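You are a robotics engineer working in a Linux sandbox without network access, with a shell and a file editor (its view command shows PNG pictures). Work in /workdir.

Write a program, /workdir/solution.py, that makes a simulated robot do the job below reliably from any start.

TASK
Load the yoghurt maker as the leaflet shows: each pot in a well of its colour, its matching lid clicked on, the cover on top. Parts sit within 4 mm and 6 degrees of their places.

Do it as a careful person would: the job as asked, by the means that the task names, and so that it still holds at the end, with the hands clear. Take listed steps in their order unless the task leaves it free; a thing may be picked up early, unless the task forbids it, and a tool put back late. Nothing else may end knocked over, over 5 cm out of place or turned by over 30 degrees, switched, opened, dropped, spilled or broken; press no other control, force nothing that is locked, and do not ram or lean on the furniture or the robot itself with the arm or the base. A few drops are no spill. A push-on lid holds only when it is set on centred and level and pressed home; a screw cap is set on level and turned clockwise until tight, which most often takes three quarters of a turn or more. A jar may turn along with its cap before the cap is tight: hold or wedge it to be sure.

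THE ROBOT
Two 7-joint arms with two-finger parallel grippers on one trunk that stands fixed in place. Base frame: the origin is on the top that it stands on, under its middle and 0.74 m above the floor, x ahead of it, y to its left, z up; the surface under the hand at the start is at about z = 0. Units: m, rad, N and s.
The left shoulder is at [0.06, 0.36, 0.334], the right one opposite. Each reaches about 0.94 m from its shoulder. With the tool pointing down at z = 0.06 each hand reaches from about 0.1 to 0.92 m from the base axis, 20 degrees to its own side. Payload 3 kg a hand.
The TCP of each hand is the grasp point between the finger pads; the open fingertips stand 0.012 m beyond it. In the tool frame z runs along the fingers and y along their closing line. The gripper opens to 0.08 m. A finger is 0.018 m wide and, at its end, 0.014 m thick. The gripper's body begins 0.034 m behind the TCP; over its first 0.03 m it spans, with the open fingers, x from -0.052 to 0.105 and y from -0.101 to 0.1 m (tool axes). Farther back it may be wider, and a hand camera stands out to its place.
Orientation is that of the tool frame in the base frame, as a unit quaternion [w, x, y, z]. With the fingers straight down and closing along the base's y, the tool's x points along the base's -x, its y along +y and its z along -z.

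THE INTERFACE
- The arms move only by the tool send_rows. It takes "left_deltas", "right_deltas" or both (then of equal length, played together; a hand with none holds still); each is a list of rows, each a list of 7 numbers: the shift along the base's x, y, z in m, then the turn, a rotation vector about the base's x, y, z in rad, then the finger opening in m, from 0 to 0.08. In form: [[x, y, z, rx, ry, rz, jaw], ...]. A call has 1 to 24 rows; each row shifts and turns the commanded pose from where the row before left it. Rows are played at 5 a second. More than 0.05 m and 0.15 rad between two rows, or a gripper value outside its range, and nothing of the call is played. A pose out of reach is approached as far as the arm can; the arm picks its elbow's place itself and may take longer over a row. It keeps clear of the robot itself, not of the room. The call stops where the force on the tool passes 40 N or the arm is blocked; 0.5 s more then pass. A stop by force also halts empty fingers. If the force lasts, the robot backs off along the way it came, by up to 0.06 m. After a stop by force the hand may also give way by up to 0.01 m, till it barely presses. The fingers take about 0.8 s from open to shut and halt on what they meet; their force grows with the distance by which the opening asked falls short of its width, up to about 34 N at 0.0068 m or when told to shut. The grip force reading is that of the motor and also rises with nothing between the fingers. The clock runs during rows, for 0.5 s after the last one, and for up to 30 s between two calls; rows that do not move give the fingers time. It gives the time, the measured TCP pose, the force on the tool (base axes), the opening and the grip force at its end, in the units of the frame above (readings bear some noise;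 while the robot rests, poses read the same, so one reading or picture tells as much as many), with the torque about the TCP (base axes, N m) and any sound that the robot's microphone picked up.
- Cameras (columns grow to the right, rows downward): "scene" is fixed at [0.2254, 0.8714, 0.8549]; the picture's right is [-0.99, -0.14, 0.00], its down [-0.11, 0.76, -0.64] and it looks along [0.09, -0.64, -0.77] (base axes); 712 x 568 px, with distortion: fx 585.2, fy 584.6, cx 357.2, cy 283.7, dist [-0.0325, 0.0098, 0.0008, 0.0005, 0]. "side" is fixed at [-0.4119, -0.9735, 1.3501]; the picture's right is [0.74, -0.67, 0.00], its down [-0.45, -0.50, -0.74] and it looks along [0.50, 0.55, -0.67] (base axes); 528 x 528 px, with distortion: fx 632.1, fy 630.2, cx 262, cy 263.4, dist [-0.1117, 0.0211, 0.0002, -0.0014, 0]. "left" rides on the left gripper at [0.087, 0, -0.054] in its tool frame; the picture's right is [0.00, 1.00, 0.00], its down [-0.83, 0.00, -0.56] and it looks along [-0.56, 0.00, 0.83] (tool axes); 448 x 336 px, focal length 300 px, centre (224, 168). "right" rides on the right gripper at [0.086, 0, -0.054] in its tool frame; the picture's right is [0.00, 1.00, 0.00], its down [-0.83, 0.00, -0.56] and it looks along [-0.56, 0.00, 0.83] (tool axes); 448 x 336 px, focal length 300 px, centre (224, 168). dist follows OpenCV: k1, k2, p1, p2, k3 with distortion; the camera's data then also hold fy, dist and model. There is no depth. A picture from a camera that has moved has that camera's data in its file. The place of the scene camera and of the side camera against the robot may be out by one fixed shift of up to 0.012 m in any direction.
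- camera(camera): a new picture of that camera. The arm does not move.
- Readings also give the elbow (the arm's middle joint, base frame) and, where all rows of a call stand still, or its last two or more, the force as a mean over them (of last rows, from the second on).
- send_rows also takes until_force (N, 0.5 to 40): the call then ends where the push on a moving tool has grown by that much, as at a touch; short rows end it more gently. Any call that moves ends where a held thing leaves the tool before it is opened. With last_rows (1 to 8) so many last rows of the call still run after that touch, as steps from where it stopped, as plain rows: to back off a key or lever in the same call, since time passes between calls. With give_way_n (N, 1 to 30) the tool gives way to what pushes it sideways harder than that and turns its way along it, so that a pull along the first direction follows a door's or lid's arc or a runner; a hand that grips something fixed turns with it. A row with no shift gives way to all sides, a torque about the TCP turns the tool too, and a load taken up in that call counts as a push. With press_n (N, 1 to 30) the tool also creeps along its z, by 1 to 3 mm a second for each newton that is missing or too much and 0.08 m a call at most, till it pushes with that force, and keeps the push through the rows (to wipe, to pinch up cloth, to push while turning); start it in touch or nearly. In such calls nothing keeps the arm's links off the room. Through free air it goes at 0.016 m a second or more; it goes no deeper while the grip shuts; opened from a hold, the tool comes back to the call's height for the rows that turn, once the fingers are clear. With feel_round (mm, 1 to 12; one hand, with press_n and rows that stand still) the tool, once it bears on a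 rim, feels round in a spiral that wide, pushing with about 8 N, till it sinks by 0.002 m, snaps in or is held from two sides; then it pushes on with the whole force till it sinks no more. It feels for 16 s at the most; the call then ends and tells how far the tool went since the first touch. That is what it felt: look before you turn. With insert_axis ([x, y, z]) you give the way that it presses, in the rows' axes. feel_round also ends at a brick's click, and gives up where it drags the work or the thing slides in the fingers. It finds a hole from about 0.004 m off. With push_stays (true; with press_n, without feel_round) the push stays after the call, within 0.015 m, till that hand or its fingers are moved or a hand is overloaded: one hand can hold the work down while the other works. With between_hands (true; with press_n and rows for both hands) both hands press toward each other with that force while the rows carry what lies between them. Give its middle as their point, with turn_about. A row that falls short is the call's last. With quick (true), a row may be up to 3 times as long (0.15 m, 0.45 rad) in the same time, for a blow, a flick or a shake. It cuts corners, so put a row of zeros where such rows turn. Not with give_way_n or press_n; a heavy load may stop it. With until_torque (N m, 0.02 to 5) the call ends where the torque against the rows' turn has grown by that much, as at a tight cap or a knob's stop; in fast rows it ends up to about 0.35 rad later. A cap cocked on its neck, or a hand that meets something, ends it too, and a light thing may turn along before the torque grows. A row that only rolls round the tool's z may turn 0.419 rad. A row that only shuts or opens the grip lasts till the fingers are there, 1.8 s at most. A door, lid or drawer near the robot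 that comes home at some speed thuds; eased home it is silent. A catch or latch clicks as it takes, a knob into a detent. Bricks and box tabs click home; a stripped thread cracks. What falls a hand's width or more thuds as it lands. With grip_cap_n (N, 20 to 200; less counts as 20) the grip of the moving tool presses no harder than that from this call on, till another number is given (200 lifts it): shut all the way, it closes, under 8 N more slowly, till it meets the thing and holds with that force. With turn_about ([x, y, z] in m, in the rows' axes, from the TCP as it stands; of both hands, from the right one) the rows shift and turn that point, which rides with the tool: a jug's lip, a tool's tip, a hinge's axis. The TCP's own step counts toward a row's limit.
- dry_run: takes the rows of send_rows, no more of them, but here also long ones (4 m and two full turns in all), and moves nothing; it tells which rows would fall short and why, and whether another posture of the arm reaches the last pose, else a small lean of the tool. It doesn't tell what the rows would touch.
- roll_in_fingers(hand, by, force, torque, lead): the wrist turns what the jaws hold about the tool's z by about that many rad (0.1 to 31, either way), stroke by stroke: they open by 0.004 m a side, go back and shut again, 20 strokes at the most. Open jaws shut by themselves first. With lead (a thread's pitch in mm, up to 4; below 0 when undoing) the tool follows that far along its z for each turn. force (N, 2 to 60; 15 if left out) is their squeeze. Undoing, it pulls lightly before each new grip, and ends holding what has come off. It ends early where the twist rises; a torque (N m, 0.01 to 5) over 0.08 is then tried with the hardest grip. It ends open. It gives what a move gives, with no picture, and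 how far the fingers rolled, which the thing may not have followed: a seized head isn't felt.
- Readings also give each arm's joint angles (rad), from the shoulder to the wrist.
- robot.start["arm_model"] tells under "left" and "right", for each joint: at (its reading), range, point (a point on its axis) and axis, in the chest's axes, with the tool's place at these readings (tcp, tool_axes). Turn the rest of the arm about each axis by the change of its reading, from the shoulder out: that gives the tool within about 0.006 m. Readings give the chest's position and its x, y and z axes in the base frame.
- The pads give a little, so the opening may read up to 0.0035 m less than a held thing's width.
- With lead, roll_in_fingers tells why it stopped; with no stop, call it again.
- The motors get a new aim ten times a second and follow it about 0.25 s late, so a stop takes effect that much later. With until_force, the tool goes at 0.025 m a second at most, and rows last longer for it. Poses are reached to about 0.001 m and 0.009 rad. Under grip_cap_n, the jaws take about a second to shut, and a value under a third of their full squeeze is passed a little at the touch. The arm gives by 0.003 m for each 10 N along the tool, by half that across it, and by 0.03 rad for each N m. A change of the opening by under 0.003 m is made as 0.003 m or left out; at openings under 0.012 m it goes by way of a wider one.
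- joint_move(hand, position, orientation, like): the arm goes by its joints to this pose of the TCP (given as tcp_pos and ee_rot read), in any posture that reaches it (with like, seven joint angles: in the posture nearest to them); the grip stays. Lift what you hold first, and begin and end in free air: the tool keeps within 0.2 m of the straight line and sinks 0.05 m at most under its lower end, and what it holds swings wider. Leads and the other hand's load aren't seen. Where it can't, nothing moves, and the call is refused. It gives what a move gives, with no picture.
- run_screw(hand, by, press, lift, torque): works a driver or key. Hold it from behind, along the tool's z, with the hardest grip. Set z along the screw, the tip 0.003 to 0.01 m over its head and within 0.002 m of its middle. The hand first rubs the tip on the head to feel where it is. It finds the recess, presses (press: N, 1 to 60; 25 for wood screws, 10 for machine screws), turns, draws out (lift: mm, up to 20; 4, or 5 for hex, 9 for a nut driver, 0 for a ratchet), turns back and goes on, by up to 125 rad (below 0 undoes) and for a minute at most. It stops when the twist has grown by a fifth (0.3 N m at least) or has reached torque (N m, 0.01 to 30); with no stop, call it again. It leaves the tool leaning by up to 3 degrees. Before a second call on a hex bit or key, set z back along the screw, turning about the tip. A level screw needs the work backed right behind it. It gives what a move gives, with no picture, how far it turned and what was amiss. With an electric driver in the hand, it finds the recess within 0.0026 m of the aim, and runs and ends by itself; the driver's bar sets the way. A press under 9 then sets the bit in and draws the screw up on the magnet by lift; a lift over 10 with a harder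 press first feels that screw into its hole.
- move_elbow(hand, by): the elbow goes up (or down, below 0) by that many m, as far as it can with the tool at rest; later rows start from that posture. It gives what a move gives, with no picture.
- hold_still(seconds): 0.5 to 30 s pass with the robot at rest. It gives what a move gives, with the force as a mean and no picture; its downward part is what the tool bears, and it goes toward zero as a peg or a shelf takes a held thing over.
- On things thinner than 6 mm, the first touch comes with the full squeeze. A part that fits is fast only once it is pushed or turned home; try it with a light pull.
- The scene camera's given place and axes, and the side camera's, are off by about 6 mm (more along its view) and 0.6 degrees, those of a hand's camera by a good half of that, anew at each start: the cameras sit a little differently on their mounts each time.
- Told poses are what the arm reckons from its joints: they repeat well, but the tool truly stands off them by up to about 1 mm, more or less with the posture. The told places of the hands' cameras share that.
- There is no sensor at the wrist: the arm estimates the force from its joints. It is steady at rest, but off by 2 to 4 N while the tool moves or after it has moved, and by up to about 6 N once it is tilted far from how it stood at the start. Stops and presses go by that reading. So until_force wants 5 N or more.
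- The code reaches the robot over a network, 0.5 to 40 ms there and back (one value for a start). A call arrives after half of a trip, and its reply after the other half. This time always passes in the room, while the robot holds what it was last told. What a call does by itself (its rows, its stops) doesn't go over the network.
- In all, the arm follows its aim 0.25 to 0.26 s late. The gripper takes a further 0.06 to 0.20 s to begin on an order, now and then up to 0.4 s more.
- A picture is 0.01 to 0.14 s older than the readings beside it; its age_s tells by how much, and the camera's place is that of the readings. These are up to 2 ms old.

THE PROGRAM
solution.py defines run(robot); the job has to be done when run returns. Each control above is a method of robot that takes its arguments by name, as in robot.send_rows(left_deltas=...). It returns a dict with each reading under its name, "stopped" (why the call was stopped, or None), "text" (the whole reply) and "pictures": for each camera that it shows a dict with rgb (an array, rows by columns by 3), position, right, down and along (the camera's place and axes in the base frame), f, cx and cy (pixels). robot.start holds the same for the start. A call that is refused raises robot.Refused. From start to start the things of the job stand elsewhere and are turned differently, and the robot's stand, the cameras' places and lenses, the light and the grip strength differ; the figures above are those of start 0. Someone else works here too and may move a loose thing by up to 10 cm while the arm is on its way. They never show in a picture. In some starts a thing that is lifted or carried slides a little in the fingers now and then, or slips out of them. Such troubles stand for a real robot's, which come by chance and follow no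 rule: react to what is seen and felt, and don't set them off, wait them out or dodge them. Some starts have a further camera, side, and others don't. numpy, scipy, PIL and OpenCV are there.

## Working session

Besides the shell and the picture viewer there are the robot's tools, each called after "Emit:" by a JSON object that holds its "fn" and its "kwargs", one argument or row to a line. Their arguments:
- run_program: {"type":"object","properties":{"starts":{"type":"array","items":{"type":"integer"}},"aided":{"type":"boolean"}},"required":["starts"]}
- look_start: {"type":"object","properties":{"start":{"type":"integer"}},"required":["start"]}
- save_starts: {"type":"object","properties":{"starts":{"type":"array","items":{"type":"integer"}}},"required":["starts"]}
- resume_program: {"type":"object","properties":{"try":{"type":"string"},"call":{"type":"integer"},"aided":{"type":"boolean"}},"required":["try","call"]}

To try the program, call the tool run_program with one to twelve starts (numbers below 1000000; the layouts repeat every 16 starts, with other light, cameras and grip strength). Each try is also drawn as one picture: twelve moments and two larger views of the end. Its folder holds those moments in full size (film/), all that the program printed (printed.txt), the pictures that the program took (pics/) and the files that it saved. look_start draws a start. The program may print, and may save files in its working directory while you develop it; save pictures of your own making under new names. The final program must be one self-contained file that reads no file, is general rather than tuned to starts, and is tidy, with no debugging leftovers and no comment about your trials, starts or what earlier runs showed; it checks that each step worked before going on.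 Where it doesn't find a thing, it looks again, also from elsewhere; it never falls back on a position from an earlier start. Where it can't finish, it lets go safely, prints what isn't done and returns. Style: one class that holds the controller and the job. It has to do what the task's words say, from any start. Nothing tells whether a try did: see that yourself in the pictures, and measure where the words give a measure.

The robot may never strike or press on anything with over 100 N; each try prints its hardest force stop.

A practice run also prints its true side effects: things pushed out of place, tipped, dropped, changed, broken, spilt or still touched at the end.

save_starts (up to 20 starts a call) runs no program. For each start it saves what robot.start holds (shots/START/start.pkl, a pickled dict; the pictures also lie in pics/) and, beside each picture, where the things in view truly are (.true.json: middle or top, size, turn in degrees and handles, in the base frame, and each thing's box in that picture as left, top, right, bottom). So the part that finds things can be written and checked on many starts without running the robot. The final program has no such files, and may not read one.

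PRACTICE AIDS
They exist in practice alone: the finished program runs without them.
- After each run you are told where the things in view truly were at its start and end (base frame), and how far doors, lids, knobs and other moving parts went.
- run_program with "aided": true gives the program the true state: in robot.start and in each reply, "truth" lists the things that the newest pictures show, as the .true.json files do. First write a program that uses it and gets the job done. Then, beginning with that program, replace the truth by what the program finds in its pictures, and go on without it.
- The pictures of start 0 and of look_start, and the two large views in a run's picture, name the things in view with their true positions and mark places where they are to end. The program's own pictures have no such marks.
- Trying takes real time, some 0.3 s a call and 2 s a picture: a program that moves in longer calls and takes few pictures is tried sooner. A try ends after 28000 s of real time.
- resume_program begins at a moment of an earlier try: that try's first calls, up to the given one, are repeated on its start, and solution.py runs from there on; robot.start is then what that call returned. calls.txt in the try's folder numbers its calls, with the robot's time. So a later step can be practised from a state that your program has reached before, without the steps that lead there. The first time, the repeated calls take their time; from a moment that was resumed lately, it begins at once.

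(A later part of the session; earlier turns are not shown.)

```bash
cd /workdir; cat src/d_job.py
```

```text
    # ------------------------------------------------------------ picking up

    def grasps(self, thing, grip):
        """Ways to take a thing with this grip. The hand comes from above, or partly along its own lean."""
        yaw, lean, slant = grid(sweep(7.5), np.radians(grip.leans), [0, 1])
        tools = thing.frame @ tool_down(yaw, lean) @ spin(UP, grip.roll)
        steep, askew = -tools[:, 2, 2], tools[:, 2, 1]
        wanted = (steep > 0.4) & (abs(askew) < 0.6) & ((slant == 0) | (steep < 0.955))
        tools, lean, slant, askew = tools[wanted], lean[wanted], slant[wanted, None], askew[wanted]
        if not wanted.any():
            return
        places, spheres = grip_point(thing, tools), hand_spheres(grip.take)
        rises = HOVER[thing.kind] * unit(unit(UP - askew[:, None] * tools[..., 1]) - 2 * slant * tools[..., 2])
        in_view = dot(unit(middle_of(thing) - places - rises - tools @ CAMERA_PLACE), tools @ CAMERA_AXIS)
        costs = np.max([self.pose_costs(places + share * rises, tools, spheres, thing) for share in (0, 0.5, 1)], 0)
        costs += 10 * np.maximum(0.95 - in_view, 0) + 4 * abs(askew) + 5 * (abs(lean) > STANDING_LEAN) + grip.roll
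        for hand in HANDS:
            far = 1.5 * norm(thing.place - self.arms[hand].foot)
            for index, posture, cost in self.rate_postures(hand, places + rises, tools, spheres, thing, costs + far):
                yield Record(hand=hand, grip=grip, place=places[index], tool=tools[index], rise=rises[index],
                             lean=abs(lean[index]), posture=posture, cost=cost)

    def low_posture(self, thing, grasp):
        """The posture in which the arm ends a grasp's descent, or None if it is not clear."""
        _, postures = inverse(self.arms[grasp.hand], grasp.place[None], grasp.tool[None], 120)
        postures = postures[np.argsort(norm(postures - grasp.posture))[:5]]
        if len(postures):
            room, body = self.arm_gaps(grasp.hand, postures, hand_spheres(grasp.grip.take), thing, rest_posture(0.4))
            if abs(postures[0] - grasp.posture).max() < 0.8 and room.min() > 0 and body.max() > BODY_GAP:
                return postures[0]
        return None

    def approach(self, thing):
        """Brings a hand over the thing and returns a grasp that the arm can make from there, or None."""
        grips = [GRIPS[thing.kind]] + [GRIPS["ends"]] * (thing.kind == "pot")
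        limit = len(self.tried) + 10
        for grasp in sorted((grasp for grip in grips for grasp in self.grasps(thing, grip)), key=lambda g: g.cost):
            if len(self.tried) == limit:
                break
            if any(grasp.hand == old.hand and norm(grasp.place - old.place) < 0.02
                   and abs(grasp.posture - old.posture).max() < 0.3 for old in self.tried):
                continue
            low = self.low_posture(thing, grasp)
            if low is None:
                continue
            self.tried.append(grasp)
            self.set_jaw(grasp.hand, grasp.grip.take)
            if (self.make_way(grasp.hand, [grasp.posture, low]) and self.swing(grasp.hand, grasp.posture)
                    and self.in_reach(grasp.hand, [(grasp.place, grasp.tool)])):
                return grasp
        return None

    def pick_up(self, thing):
        """Closes a hand on a thing, after a fresh look at it. Returns the grasp, or None if there is none."""
        self.focus, planned, unknown = thing.place, copy(thing), len(self.missing())
        grasp = self.approach(thing)
        if grasp is None:
            return None
        hand, views = grasp.hand, [self.take_view(grasp.hand)]
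        there = self.confirm(thing, views, 0.35)
        if there is False or norm(thing.place - planned.place) > 0.012:
            raise Setback("it is not where it was")
        if self.alarms < 2:
            self.take_stock(views, thing)
            if len(self.missing()) > unknown:
                self.alarms += 1
                raise Setback("something near it is not where it was")
        tool = rotation(np.cross(planned.frame[:, 2], thing.frame[:, 2])) @ grasp.tool
        place = grip_point(thing, tool)
        if self.tool_gaps(place[None], tool[None], self.tool_spheres(hand), thing)[0][0] < 0:
            raise Setback("something is in the fingers' way")
        self.glide(hand, [(place + grasp.rise, tool)])
        self.lower(hand, place, tool)
        if norm(self.pose(hand)[0] - place) > 0.004:
            self.play(hand, self.rows_through(hand, [(place + grasp.rise, tool)], 0.02))
            raise Setback("the hand did not get down to it")
        self.set_jaw(hand, grasp.grip.ask, grasp.grip.force)
        self.forget(thing)
        place, tool = self.pose(hand)
        thing.place = thing.place - (middle_of(thing) - place) @ tool[:, 1] * tool[:, 1]
        self.take_load(hand, thing, grasp.grip)
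        self.check_grip(hand)
        return grasp

    def take_load(self, hand, thing, grip):
        """Notes how a thing sits in the hand."""
        place, tool = self.pose(hand)
        load = make_thing(thing.kind, (thing.place - place) @ tool, thing.colour, tool.T @ thing.frame)
        load.grip, load.spheres = grip, thing_spheres(load)
        self.load[hand] = load

    def held(self, hand):
        """The thing in the hand, in the base frame."""
        (place, tool), load = self.pose(hand), self.load[hand]
        return make_thing(load.kind, place + tool @ load.place, load.colour, tool @ load.frame)

    def holds(self, hand):
        return abs(self.now[hand + "_gripper_width"] - self.load[hand].grip.hold) < 0.004

    def check_grip(self, hand):
        if not self.holds(hand):
            raise Setback("it is not in the fingers")

    # ------------------------------------------------------------ carrying

    def skim(self, hand, spots, tools, goal, floor):
        """The poses that take the load over these spots as low as is clear, with their cost; or None."""
        load, heights = self.load[hand], floor + np.arange(0, 0.115, 0.011)
        lowest = spots + [rest_offset(load.kind, tool @ load.frame) for tool in tools] - tools @ load.place
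        places = lowest[:, None] + heights[:, None] * UP
        room, body = self.tool_gaps(places.reshape(-1, 3), tools.repeat(len(heights), 0), self.tool_spheres(hand))
        room, body = room.reshape(len(spots), -1), body.reshape(len(spots), -1)
        gained = 0.1 * norm(spots - spots[[0, -1], None])[..., None] - 0.002
        clear = room > np.clip((room[[0, -1]].max(1)[:, None, None] + gained).min(0), 0.001, CARRY_GAP)
        clear &= body > np.minimum(body[0, 0] + gained[0], 0.015)
        clear[-1] &= heights > min(goal.place[2] * (incline(goal) < 1) + 0.022, heights[-2])
        levels = np.pad(clear.argmax(1), 1, "edge")
        chosen = np.arange(len(spots)), np.max([levels[:-2], levels[1:-1], levels[2:]], 0)
        if not clear[chosen].all() or body[0, :chosen[1][0] + 1].min() < min(body[0, 0] - 0.002, 0.003):
            return None
        return 6 * heights[chosen[1]].mean() + shortfall(body[chosen], 0.08).mean(), list(zip(places[chosen], tools))

    def paths(self, hand, goal, tipping, turn, floor):
        """Clear paths for the load to above the goal, the short and low ones first."""
        start, end, foot = level(middle_of(self.held(hand))), level(middle_of(goal)), self.arms[hand].foot
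        middle, share, paths = (start + end) / 2, np.linspace(0, 1, 21), []
        vias = [middle] + [np.array([x, y, 0]) for x in (0.3, 0.37, 0.44) for y in (start[1], middle[1])]
        vias += [foot + 0.34 * unit(point - foot) for point in (start, middle)] + list(end + 0.13 * circle(8))
        for via in vias:
            lengths = np.cumsum([0, norm(via - start), norm(end - via)]) + [0, 1e-6, 2e-6]
            spots = np.stack([np.interp(share * lengths[2], lengths, axis) for axis in zip(start, via, end)], 1)
            for late in (0.0, 0.4):
                done = ramp(share, late, 1)
                tools = spin(UP, turn * done) @ rotation(tipping * done[:, None]) @ self.pose(hand)[1]
                path = self.skim(hand, spots, tools, goal, floor)
                if path:
                    paths.append((path[0] + lengths[2] + 0.1 * late, path[1]))
        return [poses for _, poses in sorted(paths, key=lambda path: path[0])]

    def ways(self, hand, goal, floor):
        """Yields ways to carry the load: the poses of a path, then the pose at the goal."""
        load, posture, tried = self.load[hand], self.posture(hand), []
        tipping, turns = turning(self.held(hand), goal)
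        tools = spin(UP, turns) @ rotation(tipping) @ self.pose(hand)[1]
        places = goal.place - tools @ load.place
        rated = self.rate_postures(hand, places, tools, hand_spheres(load.grip.leave))
        for index, end, _ in sorted(rated, key=lambda entry: entry[2] + 0.4 * abs(entry[1] - posture)[2::2].sum()):
            turn = turns[index]
            if len(tried) == 4 or any(abs(wrap(turn - old)) < 0.4 for old in tried):
                continue
            if not tried:
                self.make_way(hand, [posture, end])
            tried.append(turn)
            for way_round in [turn] + [turn - 2 * np.pi * np.sign(turn)] * int(abs(turn) > 1.5):
                for poses in self.paths(hand, goal, tipping, way_round, floor)[:6:5]:
                    yield poses + [(places[index], tools[index])]

    def carry(self, hand, goals, floors=(CARRY_FLOOR,), tries=12):
        """Lifts the load and carries it to above the first goal that it can; returns that goal, or None."""
        for goal, floor in product(goals, floors):
            for poses in islice(self.ways(hand, goal, floor), tries):
                if self.in_reach(hand, poses):
                    for part in (poses[:1], poses[1:-1]):
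                        self.glide(hand, part, step=0.025)
                        self.check_grip(hand)
                    return goal
        return None

    def fetch(self, thing, goal):
        """Brings a thing to above the goal and returns the hand that holds it.

        A thing that can be had only in an awkward grasp is first set down in the open and taken anew.
        """
        for _ in range(5):
            grasp = self.pick_up(thing)
            if grasp is None:
                self.make_room(thing)
            elif grasp.lean < PLACING_LEAN and self.carry(grasp.hand, [goal]):
                return grasp.hand
            else:
                thing = self.set_aside(grasp.hand)
        raise Setback("there is no way to carry it")

    def make_room(self, thing):
        """Moves away a neighbour that may keep the hand from a thing."""
        self.tried = []
        neighbours = [other for other in self.loose if 0 < norm(other.place - thing.place) < 0.15]
        for other in sorted(neighbours, key=lambda other: norm(other.place - thing.place)):
            grasp = self.pick_up(other)
            if grasp:
                self.set_aside(grasp.hand, 0.12)
                return
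        raise Setback("there is no way to reach it")

    # ------------------------------------------------------------ setting down

    def pose_for(self, hand, goal, above):
        """The tool's pose that holds the load this far above the goal."""
        tipping, turns = turning(self.held(hand), goal)
        tool = spin(UP, min(turns, key=abs)) @ rotation(tipping) @ self.pose(hand)[1]
        return goal.place + above * UP - tool @ self.load[hand].place, tool

    def seat(self, hand, goal):
        """Lowers the load until it bears; returns how far above the goal it did."""
        if not self.lower(hand, *self.pose_for(hand, goal, 0.005), step=0.0025):
            self.lower(hand, *self.pose_for(hand, goal, -0.006), step=0.0012, force=6)
        self.check_grip(hand)
        return self.held(hand).place[2] - goal.place[2]

    def let_go(self, hand):
        """Opens the fingers and draws back; returns the thing that they held."""
        thing, opening = self.held(hand), self.load[hand].grip.leave
        self.load[hand], self.focus = None, thing.place
        settle(thing)
        self.loose.append(thing)
        self.set_jaw(hand, opening)
        self.rise(hand, self.pose(hand)[0][2] + HOVER[thing.kind])
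        return thing

    def open_places(self, hand, least_shift):
        """Poses for the load where a hand can come at it freely: standing if the grasp allows it, else lying."""
        thing, foot = self.held(hand), self.arms[hand].foot
        stands = -self.load[hand].frame[2, 2] > np.cos(STANDING_LEAN)
        radius = norm(np.array(HALF["cover"])) if thing.kind == "cover" else RADIUS[thing.kind] + 0.025 * (not stands)
        x, y = grid(np.arange(0.2, 0.49, 0.02), np.arange(-0.7, 0.71, 0.02))
        spots = np.stack([x, y, 0 * x], 1)[abs(y) < max(0.45, abs(thing.place[1]))]
        room = self.room_gap(spots[:, None] + 0.01 * UP, radius, table=False)
        shift = norm(spots - level(middle_of(thing)))
        base = np.minimum(*[norm(spots - arm.foot) for arm in self.arms.values()])
        costs = shift + 0.5 * shortfall(room, 0.06) + 2 * np.maximum(0.34 - base, 0)
        chosen = []
        for spot in spots[np.argsort(costs)][((room > 0.02) & (shift > least_shift))[np.argsort(costs)]]:
            if len(chosen) < 10 and all(norm(spot - other) > 0.05 for other in chosen):
                chosen.append(spot)
        upright = spin(UP, bearing(thing.frame[:, 0]))
        return [resting(thing, spot, upright if stands else leaning(bearing(spot - foot), np.pi / 2))
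                for spot in chosen]

    def set_aside(self, hand, least_shift=0.03):
        """Sets the load down in the open, or else where it is, and returns it."""
        goal = self.carry(hand, self.open_places(hand, least_shift), (CARRY_FLOOR, 0.01), 2)
        if goal:
            self.seat(hand, goal)
        else:
            thing, (place, tool) = self.held(hand), self.pose(hand)
            drop = thing.place[2] - rest_offset(thing.kind, thing.frame)[2] + 0.006
            self.lower(hand, place - drop * UP, tool, step=0.0025)
        return self.let_go(hand)

    # ------------------------------------------------------------ the job

    def seat_of(self, step):
        """The pose in which the thing of a step is to end."""
        if step.kind == "lid":
            spot = self.fitted["pot", step.well].place
        else:
            spot = WELLS[step.well] if step.kind == "pot" else np.zeros(3)
        place = placed(self.maker, level(spot) + SEAT[step.kind] * UP)
        return make_thing(step.kind, place, step.colour, self.maker.frame)

    def note_fitted(self, thing, well):
        offset = (thing.place - self.maker.place) @ self.maker.frame
        self.fitted[thing.kind, well] = make_thing(thing.kind, offset, thing.colour)

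    def sight_load(self, hand, step):
        """Measures in one picture how the load sits in the fingers and where its seat is."""
        views, thing, tool = [self.take_view(hand)], self.held(hand), self.pose(hand)[1]
        self.check_grip(hand)
        squash = (self.now[hand + "_gripper_width"] + 0.0003) / (2 * RADIUS["pot"]) if thing.kind == "pot" else 1
        squeeze = tool @ np.diag([1, squash, 1]) @ tool.T
        thing.frame = squeeze @ thing.frame
        share, _ = refine(thing, views, np.kron(np.eye(2), tool) * IN_HAND_SLACK[thing.kind])
        if share < 0.6:
            raise Setback("it has shifted in the fingers")
        thing.frame = rotation(rotvec(np.linalg.solve(squeeze, thing.frame)))
        self.take_load(hand, thing, self.load[hand].grip)
        if self.confirm(self.maker, views, 0.1) is False:
            self.focus = self.maker.place
            raise Setback("the maker is not where it was")
        if thing.kind == "lid":
            pot = on_maker(self.maker, self.fitted["pot", step.well])
            pot = self.fit(pot, views, [0.001, 0.001, 0.0003, 0, 0, 0], 0.003)
            if pot.share > 0.6:
                self.note_fitted(pot, step.well)

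    def put_on(self, hand, step):
        """Lowers the load onto its seat; returns whether it went all the way down."""
        for _ in range(1 if step.kind == "cover" else 3):
            self.rise(hand, self.pose_for(hand, self.seat_of(step), POISE[step.kind])[0][2])
            for _ in range(3):
                self.sight_load(hand, step)
                poised = self.pose_for(hand, self.seat_of(step), POISE[step.kind])
                shift = norm(poised[0] - self.pose(hand)[0])
                self.glide(hand, [poised], step=0.015, within=0.0008)
                if shift < 0.008:
                    break
            self.heard = ""
            if self.seat(hand, self.seat_of(step)) < 0.004:
                return True
        return False

    def check_seated(self, hand, step):
        """Looks whether a thing that was let go sits on its seat."""
        views = [self.take_view(hand)]
        self.confirm(self.maker, views, 0.1)
        seat = self.seat_of(step)
        seen = self.fit(seat, views, [0.002, 0.002, 0.001, 0.02, 0.02, 0.02], 0.005)
        off = (seen.place - seat.place) @ seat.frame
        if seen.share < 0.45 or abs(off).max() > 0.0035 or norm(rotvec(seen.frame @ seat.frame.T)) > 0.08:
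            raise Setback("it does not sit in its place")

    def press_home(self, hand, lid):
        """Presses on a lid's middle with the fingertips, as upright as the arm can, until it clicks."""
        self.set_jaw(hand, 0.014)
        held = self.pose(hand)[1]
        righting = rotvec(tool_down(bearing(-held[:, 0])) @ held.T)
        for share in (1, 0.5, 0):
            tool = rotation(share * righting) @ held
            top = lid.place + (HEIGHT["lid"] + abs(tool[2]) @ FINGERTIP) * UP
            if self.in_reach(hand, [(top + 0.012 * UP, tool), (top - 0.008 * UP, tool)]):
                break
        self.glide(hand, [(top + 0.012 * UP, tool)], within=0.001)
        self.lower(hand, top - 0.004 * UP, tool, step=0.002, force=6)
        for force in (20, 30, 30):
            if "snap" not in self.heard:
                self.play(hand, self.still(hand, 8), press_n=force, insert_axis=[0, 0, -1])
        self.rise(hand, top[2] + 0.035)
        if "snap" not in self.heard:
            raise Setback("it did not click")

    def install(self, step):
        """One step of the leaflet. A thing that has strayed onto the maker goes first, else the easiest to reach."""
        things = [thing for thing in self.loose if (thing.kind, thing.colour) == (step.kind, step.colour)]
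        if not things or not self.maker or not all(camera.calibrated for camera in self.cameras.values()):
            raise Setback("it or the maker was not found")
        thing = max(things, key=lambda thing: (distance_to(self.maker, level(middle_of(thing))) < 0.01,
                                               min(norm(thing.place - arm.foot) for arm in self.arms.values())))
        hand = self.fetch(thing, self.seat_of(step))
        down = self.put_on(hand, step)
        if down or step.kind == "cover":
            thing = self.let_go(hand)
        if not down:
            raise Setback("it does not go all the way down")
        self.check_seated(hand, step)
        if step.kind == "lid" and "snap" not in self.heard:
            self.press_home(hand, self.seat_of(step))
        self.forget(thing)
        self.note_fitted(self.seat_of(step), step.well)

    def empty_hand(self, hand):
        if self.load[hand] and self.holds(hand):
            self.set_aside(hand)
        elif self.load[hand]:
            self.let_go(hand)

    def recover(self):
        """Empties the hands and looks again: first where the last work was done, then everywhere."""
        focus = self.focus
        for hand in HANDS:
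            self.empty_hand(hand)
        for place in [] if focus is None else [focus] + [self.focus] * int(norm(self.focus - focus) > 0.15):
            views = self.look_round(self.nearest_hand(place), level(place), 0.38)
            self.take_stock(views)
            self.find_strays(views)
        if self.missing() or focus is None:
            self.survey()

    def complete(self, step):
        """Does a step, with a fresh look after each setback; returns whether it is done."""
        self.tried, self.alarms = [], 0
        for attempt in range(ATTEMPTS):
            try:
                if attempt:
                    self.recover()
                self.install(step)
                return True
            except (Setback, self.robot.Refused) as setback:
                print(f"{step.name}: {setback}")
        return False

    def raise_hand(self, hand):
        place, tool = self.pose(hand)
        self.glide(hand, [(place + [-0.02, 0, 0.06], tool), (np.array([0.42, place[1], 0.45]), tool)])

    def park(self, hand):
        self.empty_hand(hand)
        self.rise(hand, 0.2)
        self.swing(hand, rest_posture(1.0))

    def work(self):
        left_to_do = list(STEPS)
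        try:
            for hand in HANDS:
                self.raise_hand(hand)
            self.survey()
        except (Setback, self.robot.Refused) as setback:
            print(f"First look: {setback}")
        while left_to_do and self.complete(left_to_do[0]):
            left_to_do.pop(0)
        for hand in HANDS * 2:
            try:
                self.park(hand)
            except (Setback, self.robot.Refused) as setback:
                print(f"Parking the {hand} arm: {setback}")
        print("Not done: " + ", ".join(step.name for step in left_to_do) if left_to_do else "The maker is loaded.")


def run(robot):
    YoghurtJob(robot).work()
```

```bash
cd /workdir; cat dev/trace.py; cat dev/off.py; tail -3 solution.py
```

```text
import pickle, time, traceback, builtins, sys
LOG=open('log.txt','w')
def log(*a):
    LOG.write(' '.join(map(str,a))+'\n'); LOG.flush()
def print(*a):
    log('>>',*a); builtins.print(*a)
def desc(t):
    return '%s %s %s inc%d'%(t.kind,t.colour or '',np.round(t.place,4).tolist(),np.degrees(incline(t)))+(' yaw%.1f'%np.degrees(bearing(t.frame[:,0])) if t.kind not in RADIUS else ' dir%d'%np.degrees(bearing(t.frame[:,2])) if incline(t)>.1 else '')
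class Traced(YoghurtJob):
    shots=[]
    def call(self,control,**a):
        r=super().call(control,**a)
        h=a.get('hand') or ('left' if 'left_deltas' in a else 'right')
        extra=[l[:110] for l in r['text'].split('\n') if not l.startswith(('left_','right_','chest','truth','time','stops so')) and 'joints allow' not in l]
        log('  %6.1f %s %s %s w%.4f F%s q%s %s'%(r['time'],control[:5],h[0],r[h+'_tcp_pos'],r[h+'_gripper_width'],r[h+'_wrist_force'],np.round(r[h+'_joint angles'],1).tolist(),' '.join(extra)[:200]))
        if r.get('heard') and r['heard']!='snap': print('HEARD',r['heard'],r['time'])
        return r
    def in_reach(self,hand,poses):
        rows=self.rows_through(hand,poses,np.inf,np.inf); t=self.robot.dry_run(**{hand+'_deltas':rows})['text'].split('\n')[0]
        if 'fall short' in t: log('  dry',t[:200])
        return 'fall short' not in t
    def approach(self,thing):
        t0=time.process_time(); log('PICK',desc(thing)); g=super().approach(thing)
        if g: log('GRASP',g.hand,'yaw',round(np.degrees(bearing(-g.tool[:,0]))),'lean',round(np.degrees(g.lean)),'roll',round(g.grip.roll),'cost %.2f'%g.cost,'cpu %.1f'%(time.process_time()-t0))
        else: print('NO GRASP',desc(thing))
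        return g
    def carry(self,hand,goals,*a):
        t0=time.process_time(); g=super().carry(hand,goals,*a); log('CARRIED',desc(g) if g else 'NONE','cpu %.1f'%(time.process_time()-t0)); return g
    def seat(self,hand,goal):
        r=super().seat(hand,goal); log('SEAT above %.4f'%r); return r
    def take_view(self,hand):
        self.play(hand,self.still(hand,1)); r=self.robot.camera(camera=hand); p=r['pictures'][hand]; why=sys._getframe(1).f_code.co_name
        self.shots.append(dict(name=why,cam=hand,pic=p,st={k:v for k,v in self.now.items() if k not in('pictures','truth','text')},truth=r.get('truth'),
            state=pickle.loads(pickle.dumps({k:getattr(self,k) for k in('cameras','load','maker','leaflet','loose','fitted','surveyed','focus')}))))
        log('SHOT',len(self.shots)-1,why)
        return make_view(p,self.cameras[hand],*self.pose(hand),self.now[hand+'_gripper_width'])
    def fit(self,thing,*a,**k):
        f=super().fit(thing,*a,**k); why=sys._getframe(1).f_code.co_name
        if why in('confirm','check_seated','sight_load') and f.sight>.1 and (why!='confirm' or sys._getframe(2).f_code.co_name!='take_stock' or f.share<.7):
            log('   fit',desc(f),'by',np.round((f.place-thing.place)*1e3,1).tolist(),'share %.2f sight %.2f'%(f.share,f.sight))
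        return f
    def take_load(self,hand,thing,grip):
        old=self.load[hand]; super().take_load(hand,thing,grip); new=self.load[hand]
        if old: log('   in hand by',np.round((new.place-old.place)*1e3,1).tolist(),np.degrees(rotvec(new.frame@old.frame.T)).round(1).tolist())
    def take_stock(self,views,*a):
        t0=time.process_time(); old=list(self.loose); super().take_stock(views,*a)
        for t in old:
            if not any(t is u for u in self.loose): log('GONE',desc(t))
        for t in self.loose:
            if not any(t is u for u in old): log('NEW',desc(t),'%.2f %.2f'%(t.share,t.sight))
        if len(views)>1: log('STOCK',len(views),self.missing(),self.maker and desc(self.maker),self.leaflet and desc(self.leaflet),'cpu %.1f'%(time.process_time()-t0))
    def find_strays(self,views):
        t0=time.process_time(); n=len(self.loose); super().find_strays(views)
        for t in self.loose[n:]: print('STRAY',desc(t),'%.2f %.2f'%(t.share,t.sight),'cpu %.1f'%(time.process_time()-t0))
    def calibrate(self,hand):
        super().calibrate(hand); log('CALIB',hand,self.cameras[hand].calibrated,np.round(self.cameras[hand].mount*1e3,1).tolist())
    def install(self,step):
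        log('STEP',step.name); super().install(step)
    drops=0
    def glide(self,hand,poses,*a,**k):
        L=self.load[hand]
        if DROP and L and len(poses)>5 and sys._getframe(2).f_code.co_name=='fetch' and self.drops<DROP['most'] and not getattr(self,'dropped',0) and self.rng.random()<DROP[L.kind]:
            near=[i for i,(p,_) in enumerate(poses) if distance_to(self.maker,level(p))<(.12 if L.kind=='cover' else .03)]
            n=int(self.rng.choice(near[:max(1,int(len(near)*.8))])); rows=self.rows_through(hand,poses[:n+1],.025); self.dropped=1; self.drops+=1
            self.play(hand,rows+[rows[-1][:6]+[L.grip.hold+.012]]+[[0]*6+[L.grip.hold+.012]]*2); self.set_jaw(hand,L.grip.ask,20)
            raise Setback('INJECTED at %s'%np.round(self.held(hand).place,3))
        return super().glide(hand,poses,*a,**k)
    def complete(self,step):
        self.dropped=0; return super().complete(step)
    def recover(self):
        try: super().recover()
        finally:
            for t in self.shots[-1]['truth'] or []:
                if t.get('tilt',0)>8 and t['name']!='leaflet': print('  true',t['name'],np.round(t['centre'],3).tolist(),'tilt',t['tilt'])
def run(robot):
    j=Traced(robot); j.rng=np.random.default_rng(int(abs(sum(robot.start['left_tcp_pos'])+robot.start['pictures']['scene']['position'][0])*1e5))
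    try: j.work()
    except Exception: print(traceback.format_exc())
    pickle.dump(j.shots,open('shots.pkl','wb')); print('cpu %.0f'%time.process_time())
import pickle,json,glob,sys,time
exec(''.join(open('/workdir/src/'+f).read() for f in sorted(__import__('os').listdir('/workdir/src')) if f.endswith('.py')))
np.set_printoptions(suppress=True,linewidth=170)
NAMES={'strawberry pot':('pot','red'),'mango pot':('pot','yellow'),'plain pot':('pot','blue'),'red lid':('lid','red'),'yellow lid':('lid','yellow'),'blue lid':('lid','blue'),'clear cover':('cover',None),'yoghurt maker':('maker',None),'leaflet':('leaflet',None)}
RUNS=['006_start0','008_start1','008_start3','008_start4','011_start2','011_start7','011_start9','011_start10','011_start12','011_start15']
def true_things(truth):
    out=[]
    for t in truth or []:
        if t['name'] not in NAMES: continue
        k,c=NAMES[t['name']]; th=make_thing(k,[*t['centre'][:2],t['centre'][2]-t['size'][2]/2],c,spin(UP,np.radians(t['yaw']))); th.tilt=t['tilt']; th.raw=t; out.append(th)
    return out
def truth(s):
    T={}
    for f in glob.glob(f'/workdir/shots/{s}/pics/*.true.json'):
        for t in json.load(open(f))['things']: T[(t['name'],tuple(t['centre']))]=t
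    return true_things(T.values())
def job(s):
    j=YoghurtJob(Record(start=pickle.load(open(f'/workdir/shots/{s}/start.pkl','rb'))))
    for t in truth(s):
        if t.kind in RADIUS: j.loose.append(t)
        else: setattr(j,t.kind,t)
    return j
def shots(r): return pickle.load(open(f'/workdir/runs/{r}/shots.pkl','rb'))
def tcp(s):
    c=s['cam']; q=s['st'][c+'_ee_rot']; return np.array(s['st'][c+'_tcp_pos']),Rotation.from_quat([*q[1:],q[0]]).as_matrix()
def V(s,cams): return make_view(s['pic'],cams[s['cam']],*tcp(s),s['st'][s['cam']+'_gripper_width'])
def new_cams(): return {h:Record(mount=np.zeros(6),white=np.ones(3,np.float32)) for h in HANDS}
def draw(view,things,others=(),k=2,im=None):
    if im is None:
        im=view.picture['rgb'][...,::-1].copy(); im[view.free==0]=im[view.free==0]//2+np.uint8([60,0,60]); im=cv2.resize(im,None,fx=k,fy=k,interpolation=cv2.INTER_CUBIC)
    for t in things:
        g=find_edges(view,t,[o for o in others if o is not t],.001); e,f=g.pixels,g.found; u=project(view,g.points)
        for a,b,c in zip(u,e,f): cv2.circle(im,tuple(((a+.5)*k-.5).round().astype(int)),1 if k>1 else 0,(0,255,0) if c and norm(a-b)<1.2 else (255,0,255),-1)
    return np.ascontiguousarray(im[::-1,::-1])
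def mont(ims,cols,f='/tmp/m.png'):
    ims=list(ims)
    while len(ims)%cols: ims.append(np.zeros_like(ims[0]))
    cv2.imwrite(f,np.vstack([np.hstack(ims[i:i+cols]) for i in range(0,len(ims),cols)]))
def cams_for(r,S,cal=True):
    cams=new_cams(); M=pickle.load(open('/workdir/dev/mounts.pkl','rb'))
    for h in HANDS:
        if cal and r in M: cams[h].mount=M[r][h].copy()
        balance(cams[h],[V(s,cams) for s in S[:8] if s['cam']==h])
    return cams
def restore(r,s):
    j=YoghurtJob(Record(start=pickle.load(open('/workdir/shots/%d/start.pkl'%(int(r.split('start')[1])%16),'rb')))); j.now.update(s['st'])
    if 'state' in s: j.__dict__.update(pickle.loads(pickle.dumps(s['state'])))
    return j
    except Exception: print(traceback.format_exc())
    pickle.dump(j.shots,open('shots.pkl','wb')); print('cpu %.0f'%time.process_time())
DROP=dict(most=9,pot=.25,lid=.6,cover=1)
```

Emit:
{"fn": "run_program", "kwargs": {
  "starts": [43,45,48,53],
  "aided": true
}}

```text
start 43: the program ran to its end; ended at 761 s after 529 calls; force stops 0; side effects: none; picture: runs/014_start43/film.png
truly, at the start (base frame, m): yoghurt maker middle [0.359, -0.008, 0.022], turned -90.0 degrees; strawberry pot middle [0.263, 0.464, 0.033], turned -74.0 degrees; strawberry pot middle [0.4, 0.198, 0.033], turned -31.0 degrees; mango pot middle [0.337, 0.309, 0.033], turned 93.0 degrees; mango pot middle [0.12, 0.024, 0.033], turned 114.0 degrees; plain pot middle [0.103, 0.237, 0.033], turned 62.0 degrees; plain pot middle [0.429, 0.393, 0.033], turned 154.0 degrees; clear cover middle [0.577, -0.314, 0.04], turned -116.0 degrees; red lid middle [0.266, -0.222, 0.006], turned 71.0 degrees; red lid middle [0.159, -0.187, 0.006], turned 8.0 degrees; yellow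 lid middle [0.196, -0.084, 0.006], turned 52.0 degrees; yellow lid middle [0.223, -0.325, 0.006], turned 41.0 degrees; blue lid middle [0.275, -0.434, 0.006], turned 6.0 degrees; blue lid middle [0.38, -0.271, 0.006], turned -28.0 degrees; leaflet middle [0.614, 0.11, 0.133], turned -79.0 degrees
truly, at the end (base frame, m): yoghurt maker middle [0.359, -0.008, 0.022], turned -90.0 degrees; strawberry pot middle [0.398, 0.067, 0.047], turned -81.0 degrees; strawberry pot middle [0.321, 0.067, 0.047], turned -8.0 degrees; mango pot middle [0.398, -0.009, 0.047], turned 63.0 degrees; mango pot middle [0.321, -0.009, 0.047], turned 107.0 degrees; plain pot middle [0.398, -0.084, 0.047], turned 174.0 degrees; plain pot middle [0.321, -0.084, 0.047], turned 79.0 degrees; clear cover middle [0.359, -0.007, 0.076], turned -90.0 degrees; red lid middle [0.321, 0.067, 0.077], turned 93.0 degrees; red lid middle [0.398, 0.067, 0.077], turned 45.0 degrees; yellow lid middle [0.321, -0.009, 0.077], turned 30.0 degrees; yellow lid middle [0.398, -0.009, 0.077], turned 56.0 degrees; blue lid middle [0.398, -0.084, 0.077], turned -17.0 degrees; blue lid middle [0.321, -0.084, 0.077], turned -21.0 degrees
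first red pot: it is not where it was
cover: it does not go all the way down
The maker is loaded.
cpu 36

start 45: the program ran to its end; ended at 507 s after 307 calls; force stops 0; side effects: none; picture: runs/014_start45/film.png
truly, at the start (base frame, m): yoghurt maker middle [0.315, -0.088, 0.022], turned -89.0 degrees; strawberry pot middle [0.147, 0.191, 0.033], turned -165.0 degrees; strawberry pot middle [0.461, 0.12, 0.033], turned 4.0 degrees; mango pot middle [0.253, 0.208, 0.033], turned 75.0 degrees; mango pot middle [0.133, 0.012, 0.033], turned 55.0 degrees; plain pot middle [0.206, 0.104, 0.033], turned 118.0 degrees; plain pot middle [0.26, 0.345, 0.033], turned 145.0 degrees; clear cover middle [0.566, -0.357, 0.04], turned 119.0 degrees; red lid middle [0.222, -0.363, 0.006], turned 58.0 degrees; red lid middle [0.285, -0.581, 0.006], turned 120.0 degrees; yellow lid middle [0.151, -0.147, 0.006], turned -95.0 degrees; yellow lid middle [0.378, -0.49, 0.006], turned -67.0 degrees; blue lid middle [0.152, -0.248, 0.006], turned -61.0 degrees; blue lid middle [0.373, -0.295, 0.006], turned -171.0 degrees; leaflet middle [0.615, 0.095, 0.133], turned -92.0 degrees
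truly, at the end (base frame, m): yoghurt maker middle [0.315, -0.088, 0.022], turned -89.0 degrees; strawberry pot middle [0.351, -0.011, 0.047], turned 105.0 degrees; strawberry pot middle [0.274, -0.013, 0.047], turned -25.0 degrees; mango pot middle [0.352, -0.088, 0.047], turned 45.0 degrees; mango pot middle [0.277, -0.089, 0.047], turned 62.0 degrees; plain pot middle [0.277, -0.165, 0.047], turned 96.0 degrees; plain pot middle [0.26, 0.345, 0.033], turned 145.0 degrees; clear cover middle [0.566, -0.357, 0.04], turned 119.0 degrees; red lid middle [0.222, -0.363, 0.006], turned 58.0 degrees; red lid middle [0.285, -0.581, 0.006], turned 120.0 degrees; yellow lid middle [0.151, -0.147, 0.006], turned -95.0 degrees; yellow lid middle [0.378, -0.49, 0.006], turned -67.0 degrees; blue lid middle [0.152, -0.248, 0.006], turned -61.0 degrees; blue lid middle [0.373, -0.295, 0.006], turned -171.0 degrees
second red pot: it is not where it was
NO GRASP pot blue [0.2625, 0.344, 0.0] inc0
second blue pot: there is no way to reach it
NO GRASP pot blue [0.2625, 0.344, 0.0] inc0
second blue pot: there is no way to reach it
NO GRASP pot blue [0.2625, 0.344, 0.0] inc0
second blue pot: there is no way to reach it
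NO GRASP pot blue [0.2625, 0.344, 0.0] inc0
second blue pot: there is no way to reach it
NO GRASP pot blue [0.2625, 0.344, 0.0] inc0
second blue pot: there is no way to reach it
NO GRASP pot blue [0.2625, 0.344, 0.0] inc0
second blue pot: there is no way to reach it
NO GRASP pot blue [0.2625, 0.344, 0.0] inc0
second blue pot: there is no way to reach it
NO GRASP pot blue [0.2625, 0.344, 0.0] inc0
second blue pot: there is no way to reach it
Not done: second blue pot, first red lid, second red lid, first yellow lid, second yellow lid, first blue lid, second blue lid, cover
cpu 150

start 48: the program ran to its end; ended at 773 s after 533 calls; force stops 0; side effects: none; picture: runs/014_start48/film.png
truly, at the start (base frame, m): yoghurt maker middle [0.32, 0.1, 0.022], turned -90.0 degrees; strawberry pot middle [0.186, 0.382, 0.033], turned -33.0 degrees; strawberry pot middle [0.255, 0.392, 0.033], turned 149.0 degrees; mango pot middle [0.394, 0.381, 0.033], turned 166.0 degrees; mango pot middle [0.245, 0.554, 0.033], turned -65.0 degrees; plain pot middle [0.104, 0.184, 0.033], turned 71.0 degrees; plain pot middle [0.395, 0.47, 0.033], turned -18.0 degrees; clear cover middle [0.552, -0.235, 0.04], turned 170.0 degrees; red lid middle [0.294, -0.283, 0.006], turned 82.0 degrees; red lid middle [0.266, -0.091, 0.006], turned 169.0 degrees; yellow lid middle [0.147, -0.106, 0.006], turned -22.0 degrees; yellow lid middle [0.167, 0.08, 0.006], turned -49.0 degrees; blue lid middle [0.171, -0.233, 0.006], turned -63.0 degrees; blue lid middle [0.361, -0.132, 0.006], turned -97.0 degrees; leaflet middle [0.586, 0.257, 0.133], turned -93.0 degrees
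truly, at the end (base frame, m): yoghurt maker middle [0.32, 0.1, 0.022], turned -90.0 degrees; strawberry pot middle [0.359, 0.176, 0.047], turned -123.0 degrees; strawberry pot middle [0.283, 0.176, 0.047], turned -143.0 degrees; mango pot middle [0.282, 0.101, 0.047], turned 136.0 degrees; mango pot middle [0.359, 0.099, 0.047], turned -138.0 degrees; plain pot middle [0.359, 0.024, 0.047], turned -4.0 degrees; plain pot middle [0.282, 0.023, 0.047], turned -93.0 degrees; clear cover middle [0.32, 0.1, 0.076], turned -90.0 degrees; red lid middle [0.359, 0.176, 0.077], turned 134.0 degrees; red lid middle [0.283, 0.176, 0.077], turned -161.0 degrees; yellow lid middle [0.359, 0.099, 0.077], turned 15.0 degrees; yellow lid middle [0.282, 0.101, 0.077], turned -34.0 degrees; blue lid middle [0.359, 0.024, 0.077], turned -25.0 degrees; blue lid middle [0.282, 0.023, 0.077], turned -97.0 degrees
second yellow pot: a move was stopped
The maker is loaded.
cpu 37

start 53: the program ran to its end; ended at 784 s after 523 calls; force stops 0; side effects: none; picture: runs/014_start53/film.png
truly, at the start (base frame, m): yoghurt maker middle [0.242, 0.134, 0.022], turned -1.0 degrees; strawberry pot middle [0.156, 0.486, 0.033], turned -78.0 degrees; strawberry pot middle [0.311, 0.351, 0.033], turned -156.0 degrees; mango pot middle [0.379, 0.508, 0.033], turned -73.0 degrees; mango pot middle [0.21, 0.344, 0.033], turned -10.0 degrees; plain pot middle [0.271, 0.499, 0.033], turned -140.0 degrees; plain pot middle [0.456, 0.331, 0.033], turned 3.0 degrees; clear cover middle [0.58, -0.122, 0.04], turned 150.0 degrees; red lid middle [0.29, -0.356, 0.006], turned 136.0 degrees; red lid middle [0.158, -0.138, 0.006], turned -14.0 degrees; yellow lid middle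 [0.349, -0.127, 0.006], turned -89.0 degrees; yellow lid middle [0.349, -0.043, 0.006], turned 143.0 degrees; blue lid middle [0.112, -0.027, 0.006], turned -47.0 degrees; blue lid middle [0.352, -0.238, 0.006], turned 116.0 degrees; leaflet middle [0.625, 0.273, 0.133], turned -85.0 degrees
truly, at the end (base frame, m): yoghurt maker middle [0.242, 0.134, 0.022], turned -1.0 degrees; strawberry pot middle [0.167, 0.174, 0.047], turned 110.0 degrees; strawberry pot middle [0.165, 0.097, 0.047], turned -126.0 degrees; mango pot middle [0.241, 0.096, 0.047], turned -143.0 degrees; mango pot middle [0.243, 0.171, 0.047], turned -3.0 degrees; plain pot middle [0.318, 0.171, 0.047], turned 145.0 degrees; plain pot middle [0.317, 0.094, 0.047], turned 3.0 degrees; clear cover middle [0.241, 0.133, 0.076], turned 179.0 degrees; red lid middle [0.167, 0.174, 0.077], turned 98.0 degrees; red lid middle [0.165, 0.097, 0.077], turned 109.0 degrees; yellow lid middle [0.243, 0.171, 0.077], turned 80.0 degrees; yellow lid middle [0.241, 0.096, 0.077], turned 173.0 degrees; blue lid middle [0.317, 0.094, 0.077], turned -24.0 degrees; blue lid middle [0.318, 0.171, 0.077], turned 131.0 degrees
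cover: it does not go all the way down
The maker is loaded.
cpu 36
```

```bash
cd /workdir; cat dev/ctx.sh; dev/ctx.sh 014_start45 'NO GRASP' 25 3 | head -60 | cut -c1-220
```

```text
#!/bin/bash
# ctx.sh run pattern before after
grep -n -B${3:-8} -A${4:-2} -E "$2" runs/$1/log.txt | sed 's/q\[[^]]*\]//; s/; the commanded.*//' | cut -c1-${5:-170}
277-   296.8 send_ r [0.2785, -0.1662, 0.104] w0.0494 F[0.4, -0.7, -1.7]  
278-   300.1 send_ r [0.2788, -0.1657, 0.0709] w0.0494 F[-0.3, -1.1, -1.5]  
279-   302.6 send_ r [0.2787, -0.1659, 0.0692] w0.0494 F[-0.5, -0.9, -1.5]  
280-SEAT above 0.0031
281-   303.6 send_ r [0.2789, -0.1662, 0.0683] w0.0623 F[-0.8, -1.0, 0.6]  
282-   304.3 send_ r [0.2788, -0.1661, 0.0693] w0.0623 F[-0.2, -0.3, 1.0]  right hand out of reach, approached as far as the arm can: row 1 (row 1: joint 4 at its end (1 
283-   305.0 send_ r [0.2787, -0.1658, 0.0701] w0.0623 F[0.1, -1.1, 1.0]  right hand out of reach, approached as far as the arm can: row 1 (row 1: joint 4 at its end (1 i
284-   305.8 send_ r [0.2787, -0.1658, 0.0701] w0.0623 F[0.1, -1.1, 1.0]  
285-SHOT 36 check_seated
286-   fit maker  [0.3159, -0.0897, 0.0001] inc0 yaw-89.0 by [-0.1, 0.0, 0.2] share 1.00 sight 0.10
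287-   fit pot blue [0.2784, -0.1658, 0.0141] inc0 by [-0.8, 0.6, 0.1] share 0.95 sight 0.32
288-STEP second blue pot
289-PICK pot blue [0.2625, 0.344, 0.0] inc0
290-   307.3 send_ r [0.2787, -0.1658, 0.0701] w0.0726 F[0.0, -1.0, 1.0]  
291-   309.8 joint l [0.3487, 0.4827, 0.6544] w0.0619 F[1.9, -0.6, 1.0]  
292-   311.7 send_ r [0.2787, -0.1658, 0.07] w0.0726 F[0.2, -1.0, 1.1]  
293-   313.1 joint l [0.3742, 0.3601, 0.6543] w0.0619 F[0.9, -0.1, -0.3]  
294-   315.1 send_ r [0.2787, -0.1659, 0.07] w0.0726 F[0.2, -1.0, 1.0]  
295-   317.2 send_ l [0.3741, 0.3606, 0.6543] w0.0718 F[0.9, -0.1, -0.4]  
296-   319.4 send_ r [0.2787, -0.1658, 0.07] w0.0726 F[0.2, -1.0, 1.1]  
297-   321.4 send_ r [0.2787, -0.1658, 0.07] w0.0726 F[0.1, -1.0, 0.9]  
298-   323.1 send_ r [0.2787, -0.1658, 0.07] w0.0726 F[0.2, -1.0, 1.0]  
299-   324.9 send_ r [0.2787, -0.1658, 0.07] w0.0726 F[0.1, -1.1, 1.0]  
300-   326.9 send_ r [0.2787, -0.1658, 0.07] w0.0726 F[0.2, -1.0, 1.0]  
301-   328.8 send_ l [0.3741, 0.3606, 0.6543] w0.0718 F[0.9, -0.1, -0.3]  
302:>> NO GRASP pot blue [0.2625, 0.344, 0.0] inc0
303->> second blue pot: there is no way to reach it
304-STEP second blue pot
305-PICK pot blue [0.2625, 0.344, 0.0] inc0
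306-   335.7 send_ r [0.2787, -0.1658, 0.07] w0.0726 F[0.1, -1.0, 0.9]  
307-   337.5 send_ r [0.2787, -0.1658, 0.07] w0.0726 F[0.1, -1.0, 1.1]  
308-   339.5 send_ r [0.2787, -0.1658, 0.07] w0.0726 F[0.1, -1.1, 1.0]  
309-   341.3 send_ l [0.3741, 0.3606, 0.6543] w0.0718 F[1.0, -0.1, -0.3]  
310-   343.6 send_ r [0.2787, -0.1658, 0.07] w0.0726 F[0.2, -1.1, 1.1]  
311-   345.4 send_ r [0.2787, -0.1658, 0.07] w0.0726 F[0.0, -1.1, 0.8]  
312-   347.2 send_ r [0.2787, -0.1658, 0.07] w0.0726 F[0.1, -1.0, 1.0]  
313-   349.1 send_ r [0.2787, -0.1658, 0.07] w0.0726 F[0.2, -1.1, 1.1]  
314-   351.0 send_ r [0.2787, -0.1658, 0.07] w0.0726 F[0.1, -1.1, 1.1]  
315-   352.8 send_ l [0.3741, 0.3606, 0.6543] w0.0718 F[0.9, -0.1, -0.3]  
316:>> NO GRASP pot blue [0.2625, 0.344, 0.0] inc0
317->> second blue pot: there is no way to reach it
318-STEP second blue pot
319-PICK pot blue [0.2625, 0.344, 0.0] inc0
320-   359.5 send_ r [0.2787, -0.1658, 0.07] w0.0726 F[0.0, -1.2, 1.1]  
321-   361.4 send_ r [0.2787, -0.1658, 0.07] w0.0726 F[0.1, -1.0, 1.1]  
322-   363.4 send_ r [0.2787, -0.1658, 0.07] w0.0726 F[0.1, -1.0, 1.1]  
323-   365.2 send_ l [0.3741, 0.3606, 0.6543] w0.0718 F[0.9, -0.2, -0.4]  
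324-   367.4 send_ r [0.2787, -0.1658, 0.07] w0.0726 F[0.2, -0.9, 1.1]  
325-   369.3 send_ r [0.2787, -0.1658, 0.07] w0.0726 F[0.2, -1.0, 1.0]  
326-   371.0 send_ r [0.2787, -0.1658, 0.07] w0.0726 F[0.1, -1.0, 1.0]  
327-   372.8 send_ r [0.2787, -0.1658, 0.07] w0.0726 F[0.1, -1.0, 0.9]  
328-   374.6 send_ r [0.2787, -0.1658, 0.07] w0.0726 F[0.1, -0.9, 1.1]  
329-   376.4 send_ l [0.3741, 0.3606, 0.6544] w0.0718 F[0.9, -0.1, -0.4]  
330:>> NO GRASP pot blue [0.2625, 0.344, 0.0] inc0
331->> second blue pot: there is no way to reach it
332-STEP second blue pot
333-PICK pot blue [0.2625, 0.344, 0.0] inc0
334-   383.4 send_ r [0.2787, -0.1658, 0.07] w0.0726 F[0.2, -0.9, 0.9]  
335-   385.3 send_ r [0.2787, -0.1658, 0.07] w0.0726 F[0.2, -1.0, 1.0]  
336-   387.2 send_ r [0.2787, -0.1658, 0.07] w0.0726 F[0.2, -1.0, 1.0]  
```

```bash
cd /workdir; dev/ctx.sh 014_start43 'cover: it' 25 3 | cut -c1-200; echo; dev/ctx.sh 014_start53 'cover: it' 25 3 | cut -c1-200; echo;  dev/ctx.sh 014_start48 'was stopped' 12 3 | cut -c1-260
```

```text
610-   679.5 send_ r [0.3978, -0.0824, 0.1296] w0.0138 F[0.2, 1.3, -1.6]  
611-STEP cover
612-PICK cover  [0.576, -0.3131, 0.0] inc0 yaw63.9
613-   680.7 send_ r [0.3975, -0.0827, 0.1298] w0.0605 F[0.0, 2.3, -1.6]  
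614-   682.8 joint r [0.5761, -0.3121, 0.1628] w0.0605 F[-0.3, -0.1, -1.2]  
615-GRASP right yaw -11 lean 0 roll 0 cost 0.85 cpu 0.1
616-   684.3 send_ r [0.576, -0.3131, 0.1624] w0.0605 F[-1.2, -0.6, -0.6]  
617-SHOT 62 pick_up
618-   fit cover  [0.5764, -0.3136, -0.0] inc0 yaw64.4 by [0.4, -0.5, -0.0] share 0.82 sight 0.69
619-   685.5 send_ r [0.5759, -0.3134, 0.1635] w0.0605 F[-0.3, 0.4, -0.8]  
620-   689.8 send_ r [0.5766, -0.3135, 0.0726] w0.0605 F[0.0, -0.6, 0.3]  
621-   690.9 send_ r [0.5765, -0.3134, 0.0727] w0.0275 F[-2.2, 0.3, 0.4]  
622-   692.8 send_ r [0.5764, -0.3137, 0.1043] w0.0272 F[0.1, 0.1, -2.2]  
623-   698.1 send_ r [0.359, -0.0075, 0.1707] w0.0272 F[-0.8, 0.4, -2.1]  
624-CARRIED cover  [0.3591, -0.0075, 0.0359] inc0 yaw-90.0 cpu 0.6
625-   698.9 send_ r [0.3591, -0.0075, 0.1708] w0.0272 F[-0.9, 0.4, -2.1]  
626-SHOT 63 sight_load
627-   in hand by [0.9, 0.8, -1.2] [0.0, -0.0, 0.0]
628-   fit maker  [0.3587, -0.008, -0.0001] inc0 yaw-90.0 by [-0.4, -0.5, -0.0] share 0.78 sight 0.35
629-   700.1 send_ r [0.3598, -0.0087, 0.1676] w0.0272 F[-0.3, -1.2, -1.9]  
630-   705.2 send_ r [0.3598, -0.0081, 0.113] w0.0272 F[-1.8, -0.8, -0.6]  
631-   706.4 send_ r [0.3593, -0.0082, 0.1125] w0.0272 F[-1.9, -0.1, -2.8]  stopped in row 3 (right hand): the force on the tool changed by as much as was asked
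632-SEAT above 0.0051
633-   707.3 send_ r [0.3603, -0.0085, 0.1125] w0.0454 F[-1.7, -0.1, 0.7]  
634-   708.8 send_ r [0.3601, -0.0084, 0.2024] w0.0454 F[-0.4, 1.1, 0.6]  
635:>> cover: it does not go all the way down
636-   710.2 joint r [0.305, 0.0226, 0.2319] w0.0454 F[0.8, -2.1, -0.8]  
637-   711.6 joint r [0.2443, 0.0447, 0.2616] w0.0454 F[-0.7, 0.5, 0.2]  
638-   712.3 send_ r [0.2443, 0.0446, 0.2616] w0.0454 F[-0.3, 0.3, -0.3]  

585-   680.3 joint l [0.4793, 0.436, 0.3763] w0.0136 F[-0.8, 0.7, -0.1]  
586-   682.5 joint l [0.2296, 0.6245, 0.6542] w0.0136 F[-0.2, 0.9, 0.5]  
587-   684.5 joint r [0.3458, -0.729, 0.5213] w0.0605 F[-0.4, 0.4, -0.6]  
588-   687.0 joint r [0.5981, -0.4922, 0.349] w0.0605 F[0.5, 0.9, -0.7]  
589-   689.0 joint r [0.5773, -0.1225, 0.1627] w0.0605 F[0.5, -2.5, -1.2]  
590-GRASP right yaw 0 lean 0 roll 0 cost 0.99 cpu 0.2
591-   690.5 send_ r [0.5781, -0.1226, 0.1628] w0.0605 F[0.3, -2.7, -0.9]  
592-SHOT 56 pick_up
593-   fit cover  [0.5781, -0.1219, -0.0001] inc0 yaw150.2 by [-0.1, 0.7, -0.0] share 0.96 sight 0.72
594-   691.7 send_ r [0.5778, -0.122, 0.1629] w0.0605 F[1.2, -2.7, -1.7]  
595-   695.9 send_ r [0.5785, -0.1222, 0.0731] w0.0605 F[0.1, -1.5, 0.1]  
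596-   697.0 send_ r [0.5785, -0.1221, 0.0733] w0.0275 F[0.4, -1.7, 0.1]  
597-   699.0 send_ r [0.5781, -0.1223, 0.105] w0.0275 F[0.2, -2.3, -3.2]  
598-   704.3 send_ r [0.2404, 0.1345, 0.1717] w0.0272 F[0.8, -0.9, -4.5]  
599-   705.0 send_ r [0.2399, 0.1347, 0.1714] w0.0272 F[0.7, -1.1, -4.2]  
600-CARRIED cover  [0.2406, 0.1343, 0.0359] inc0 yaw-1.0 cpu 0.6
601-   705.8 send_ r [0.24, 0.1347, 0.1714] w0.0272 F[0.7, -1.1, -4.2]  
602-SHOT 57 sight_load
603-   in hand by [0.3, 0.1, 4.6] [-0.0, 0.0, -0.0]
604-   fit maker  [0.2397, 0.1334, 0.0] inc0 yaw-1.0 by [-0.8, -0.9, 0.1] share 0.89 sight 0.30
605-   707.0 send_ r [0.2404, 0.1336, 0.1737] w0.0272 F[0.1, -0.9, -4.3]  
606-   712.3 send_ r [0.2404, 0.1334, 0.1219] w0.0272 F[1.8, -0.9, -2.3]  stopped in row 22 (right hand): the force on the tool changed by as much as was asked
607-SEAT above 0.0079
608-   713.2 send_ r [0.2404, 0.1335, 0.122] w0.0452 F[1.2, -1.0, -0.4]  
609-   714.5 send_ r [0.241, 0.1328, 0.2118] w0.0452 F[-0.9, -2.3, -0.8]  
610:>> cover: it does not go all the way down
611-   716.4 joint r [0.5194, -0.1278, 0.3672] w0.0452 F[-0.6, -1.9, -1.7]  
612-   718.9 joint r [0.4902, -0.4717, 0.5247] w0.0452 F[1.4, -3.2, -1.6]  
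613-   721.3 joint r [0.2304, -0.6242, 0.6539] w0.0452 F[0.5, -0.8, -0.1]  

256-PICK pot yellow [0.3203, 0.5402, 0.0] inc0
257-   304.0 send_ l [0.3226, 0.544, 0.1162] w0.0717 F[0.6, 3.0, -1.8]  
258-   305.1 joint l [0.3275, 0.5571, 0.1143] w0.0717 F[1.2, 0.4, 1.1]  
259-GRASP left yaw 66 lean 20 roll 0 cost 1.88 cpu 0.6
260-   305.9 send_ l [0.3277, 0.5569, 0.1143] w0.0717 F[1.3, 0.3, 1.2]  
261-SHOT 29 pick_up
262-   fit pot yellow [0.3201, 0.5399, 0.0001] inc0 by [-0.2, -0.3, 0.1] share 0.96 sight 1.00
263-   307.2 send_ l [0.3276, 0.5569, 0.1143] w0.0717 F[1.3, 0.2, 1.1]  
264-   310.5 send_ l [0.3224, 0.543, 0.0512] w0.0717 F[0.8, 1.6, 1.3]  
265-   312.2 send_ l [0.3224, 0.5431, 0.0514] w0.0495 F[1.1, 0.9, 2.4]  
266-   314.2 send_ l [0.3219, 0.5424, 0.0837] w0.0492 F[-0.5, 1.1, -1.5]  
267-   317.0 send_ l [0.3468, 0.2855, 0.1018] w0.0444 F[-0.8, 2.0, -0.7]  stopped in row 13 (left hand): the held thing left the tool
268:>> second yellow pot: a move was stopped
269-   318.0 send_ l [0.3468, 0.2854, 0.1016] w0.0624 F[-0.4, 2.2, -0.5]  
270-   319.3 send_ l [0.3462, 0.2855, 0.1671] w0.0624 F[-0.6, 1.4, -2.1]  
271-   321.2 joint l [0.3206, 0.4862, 0.3086] w0.0624 F[0.0, 2.1, 1.5]  
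```

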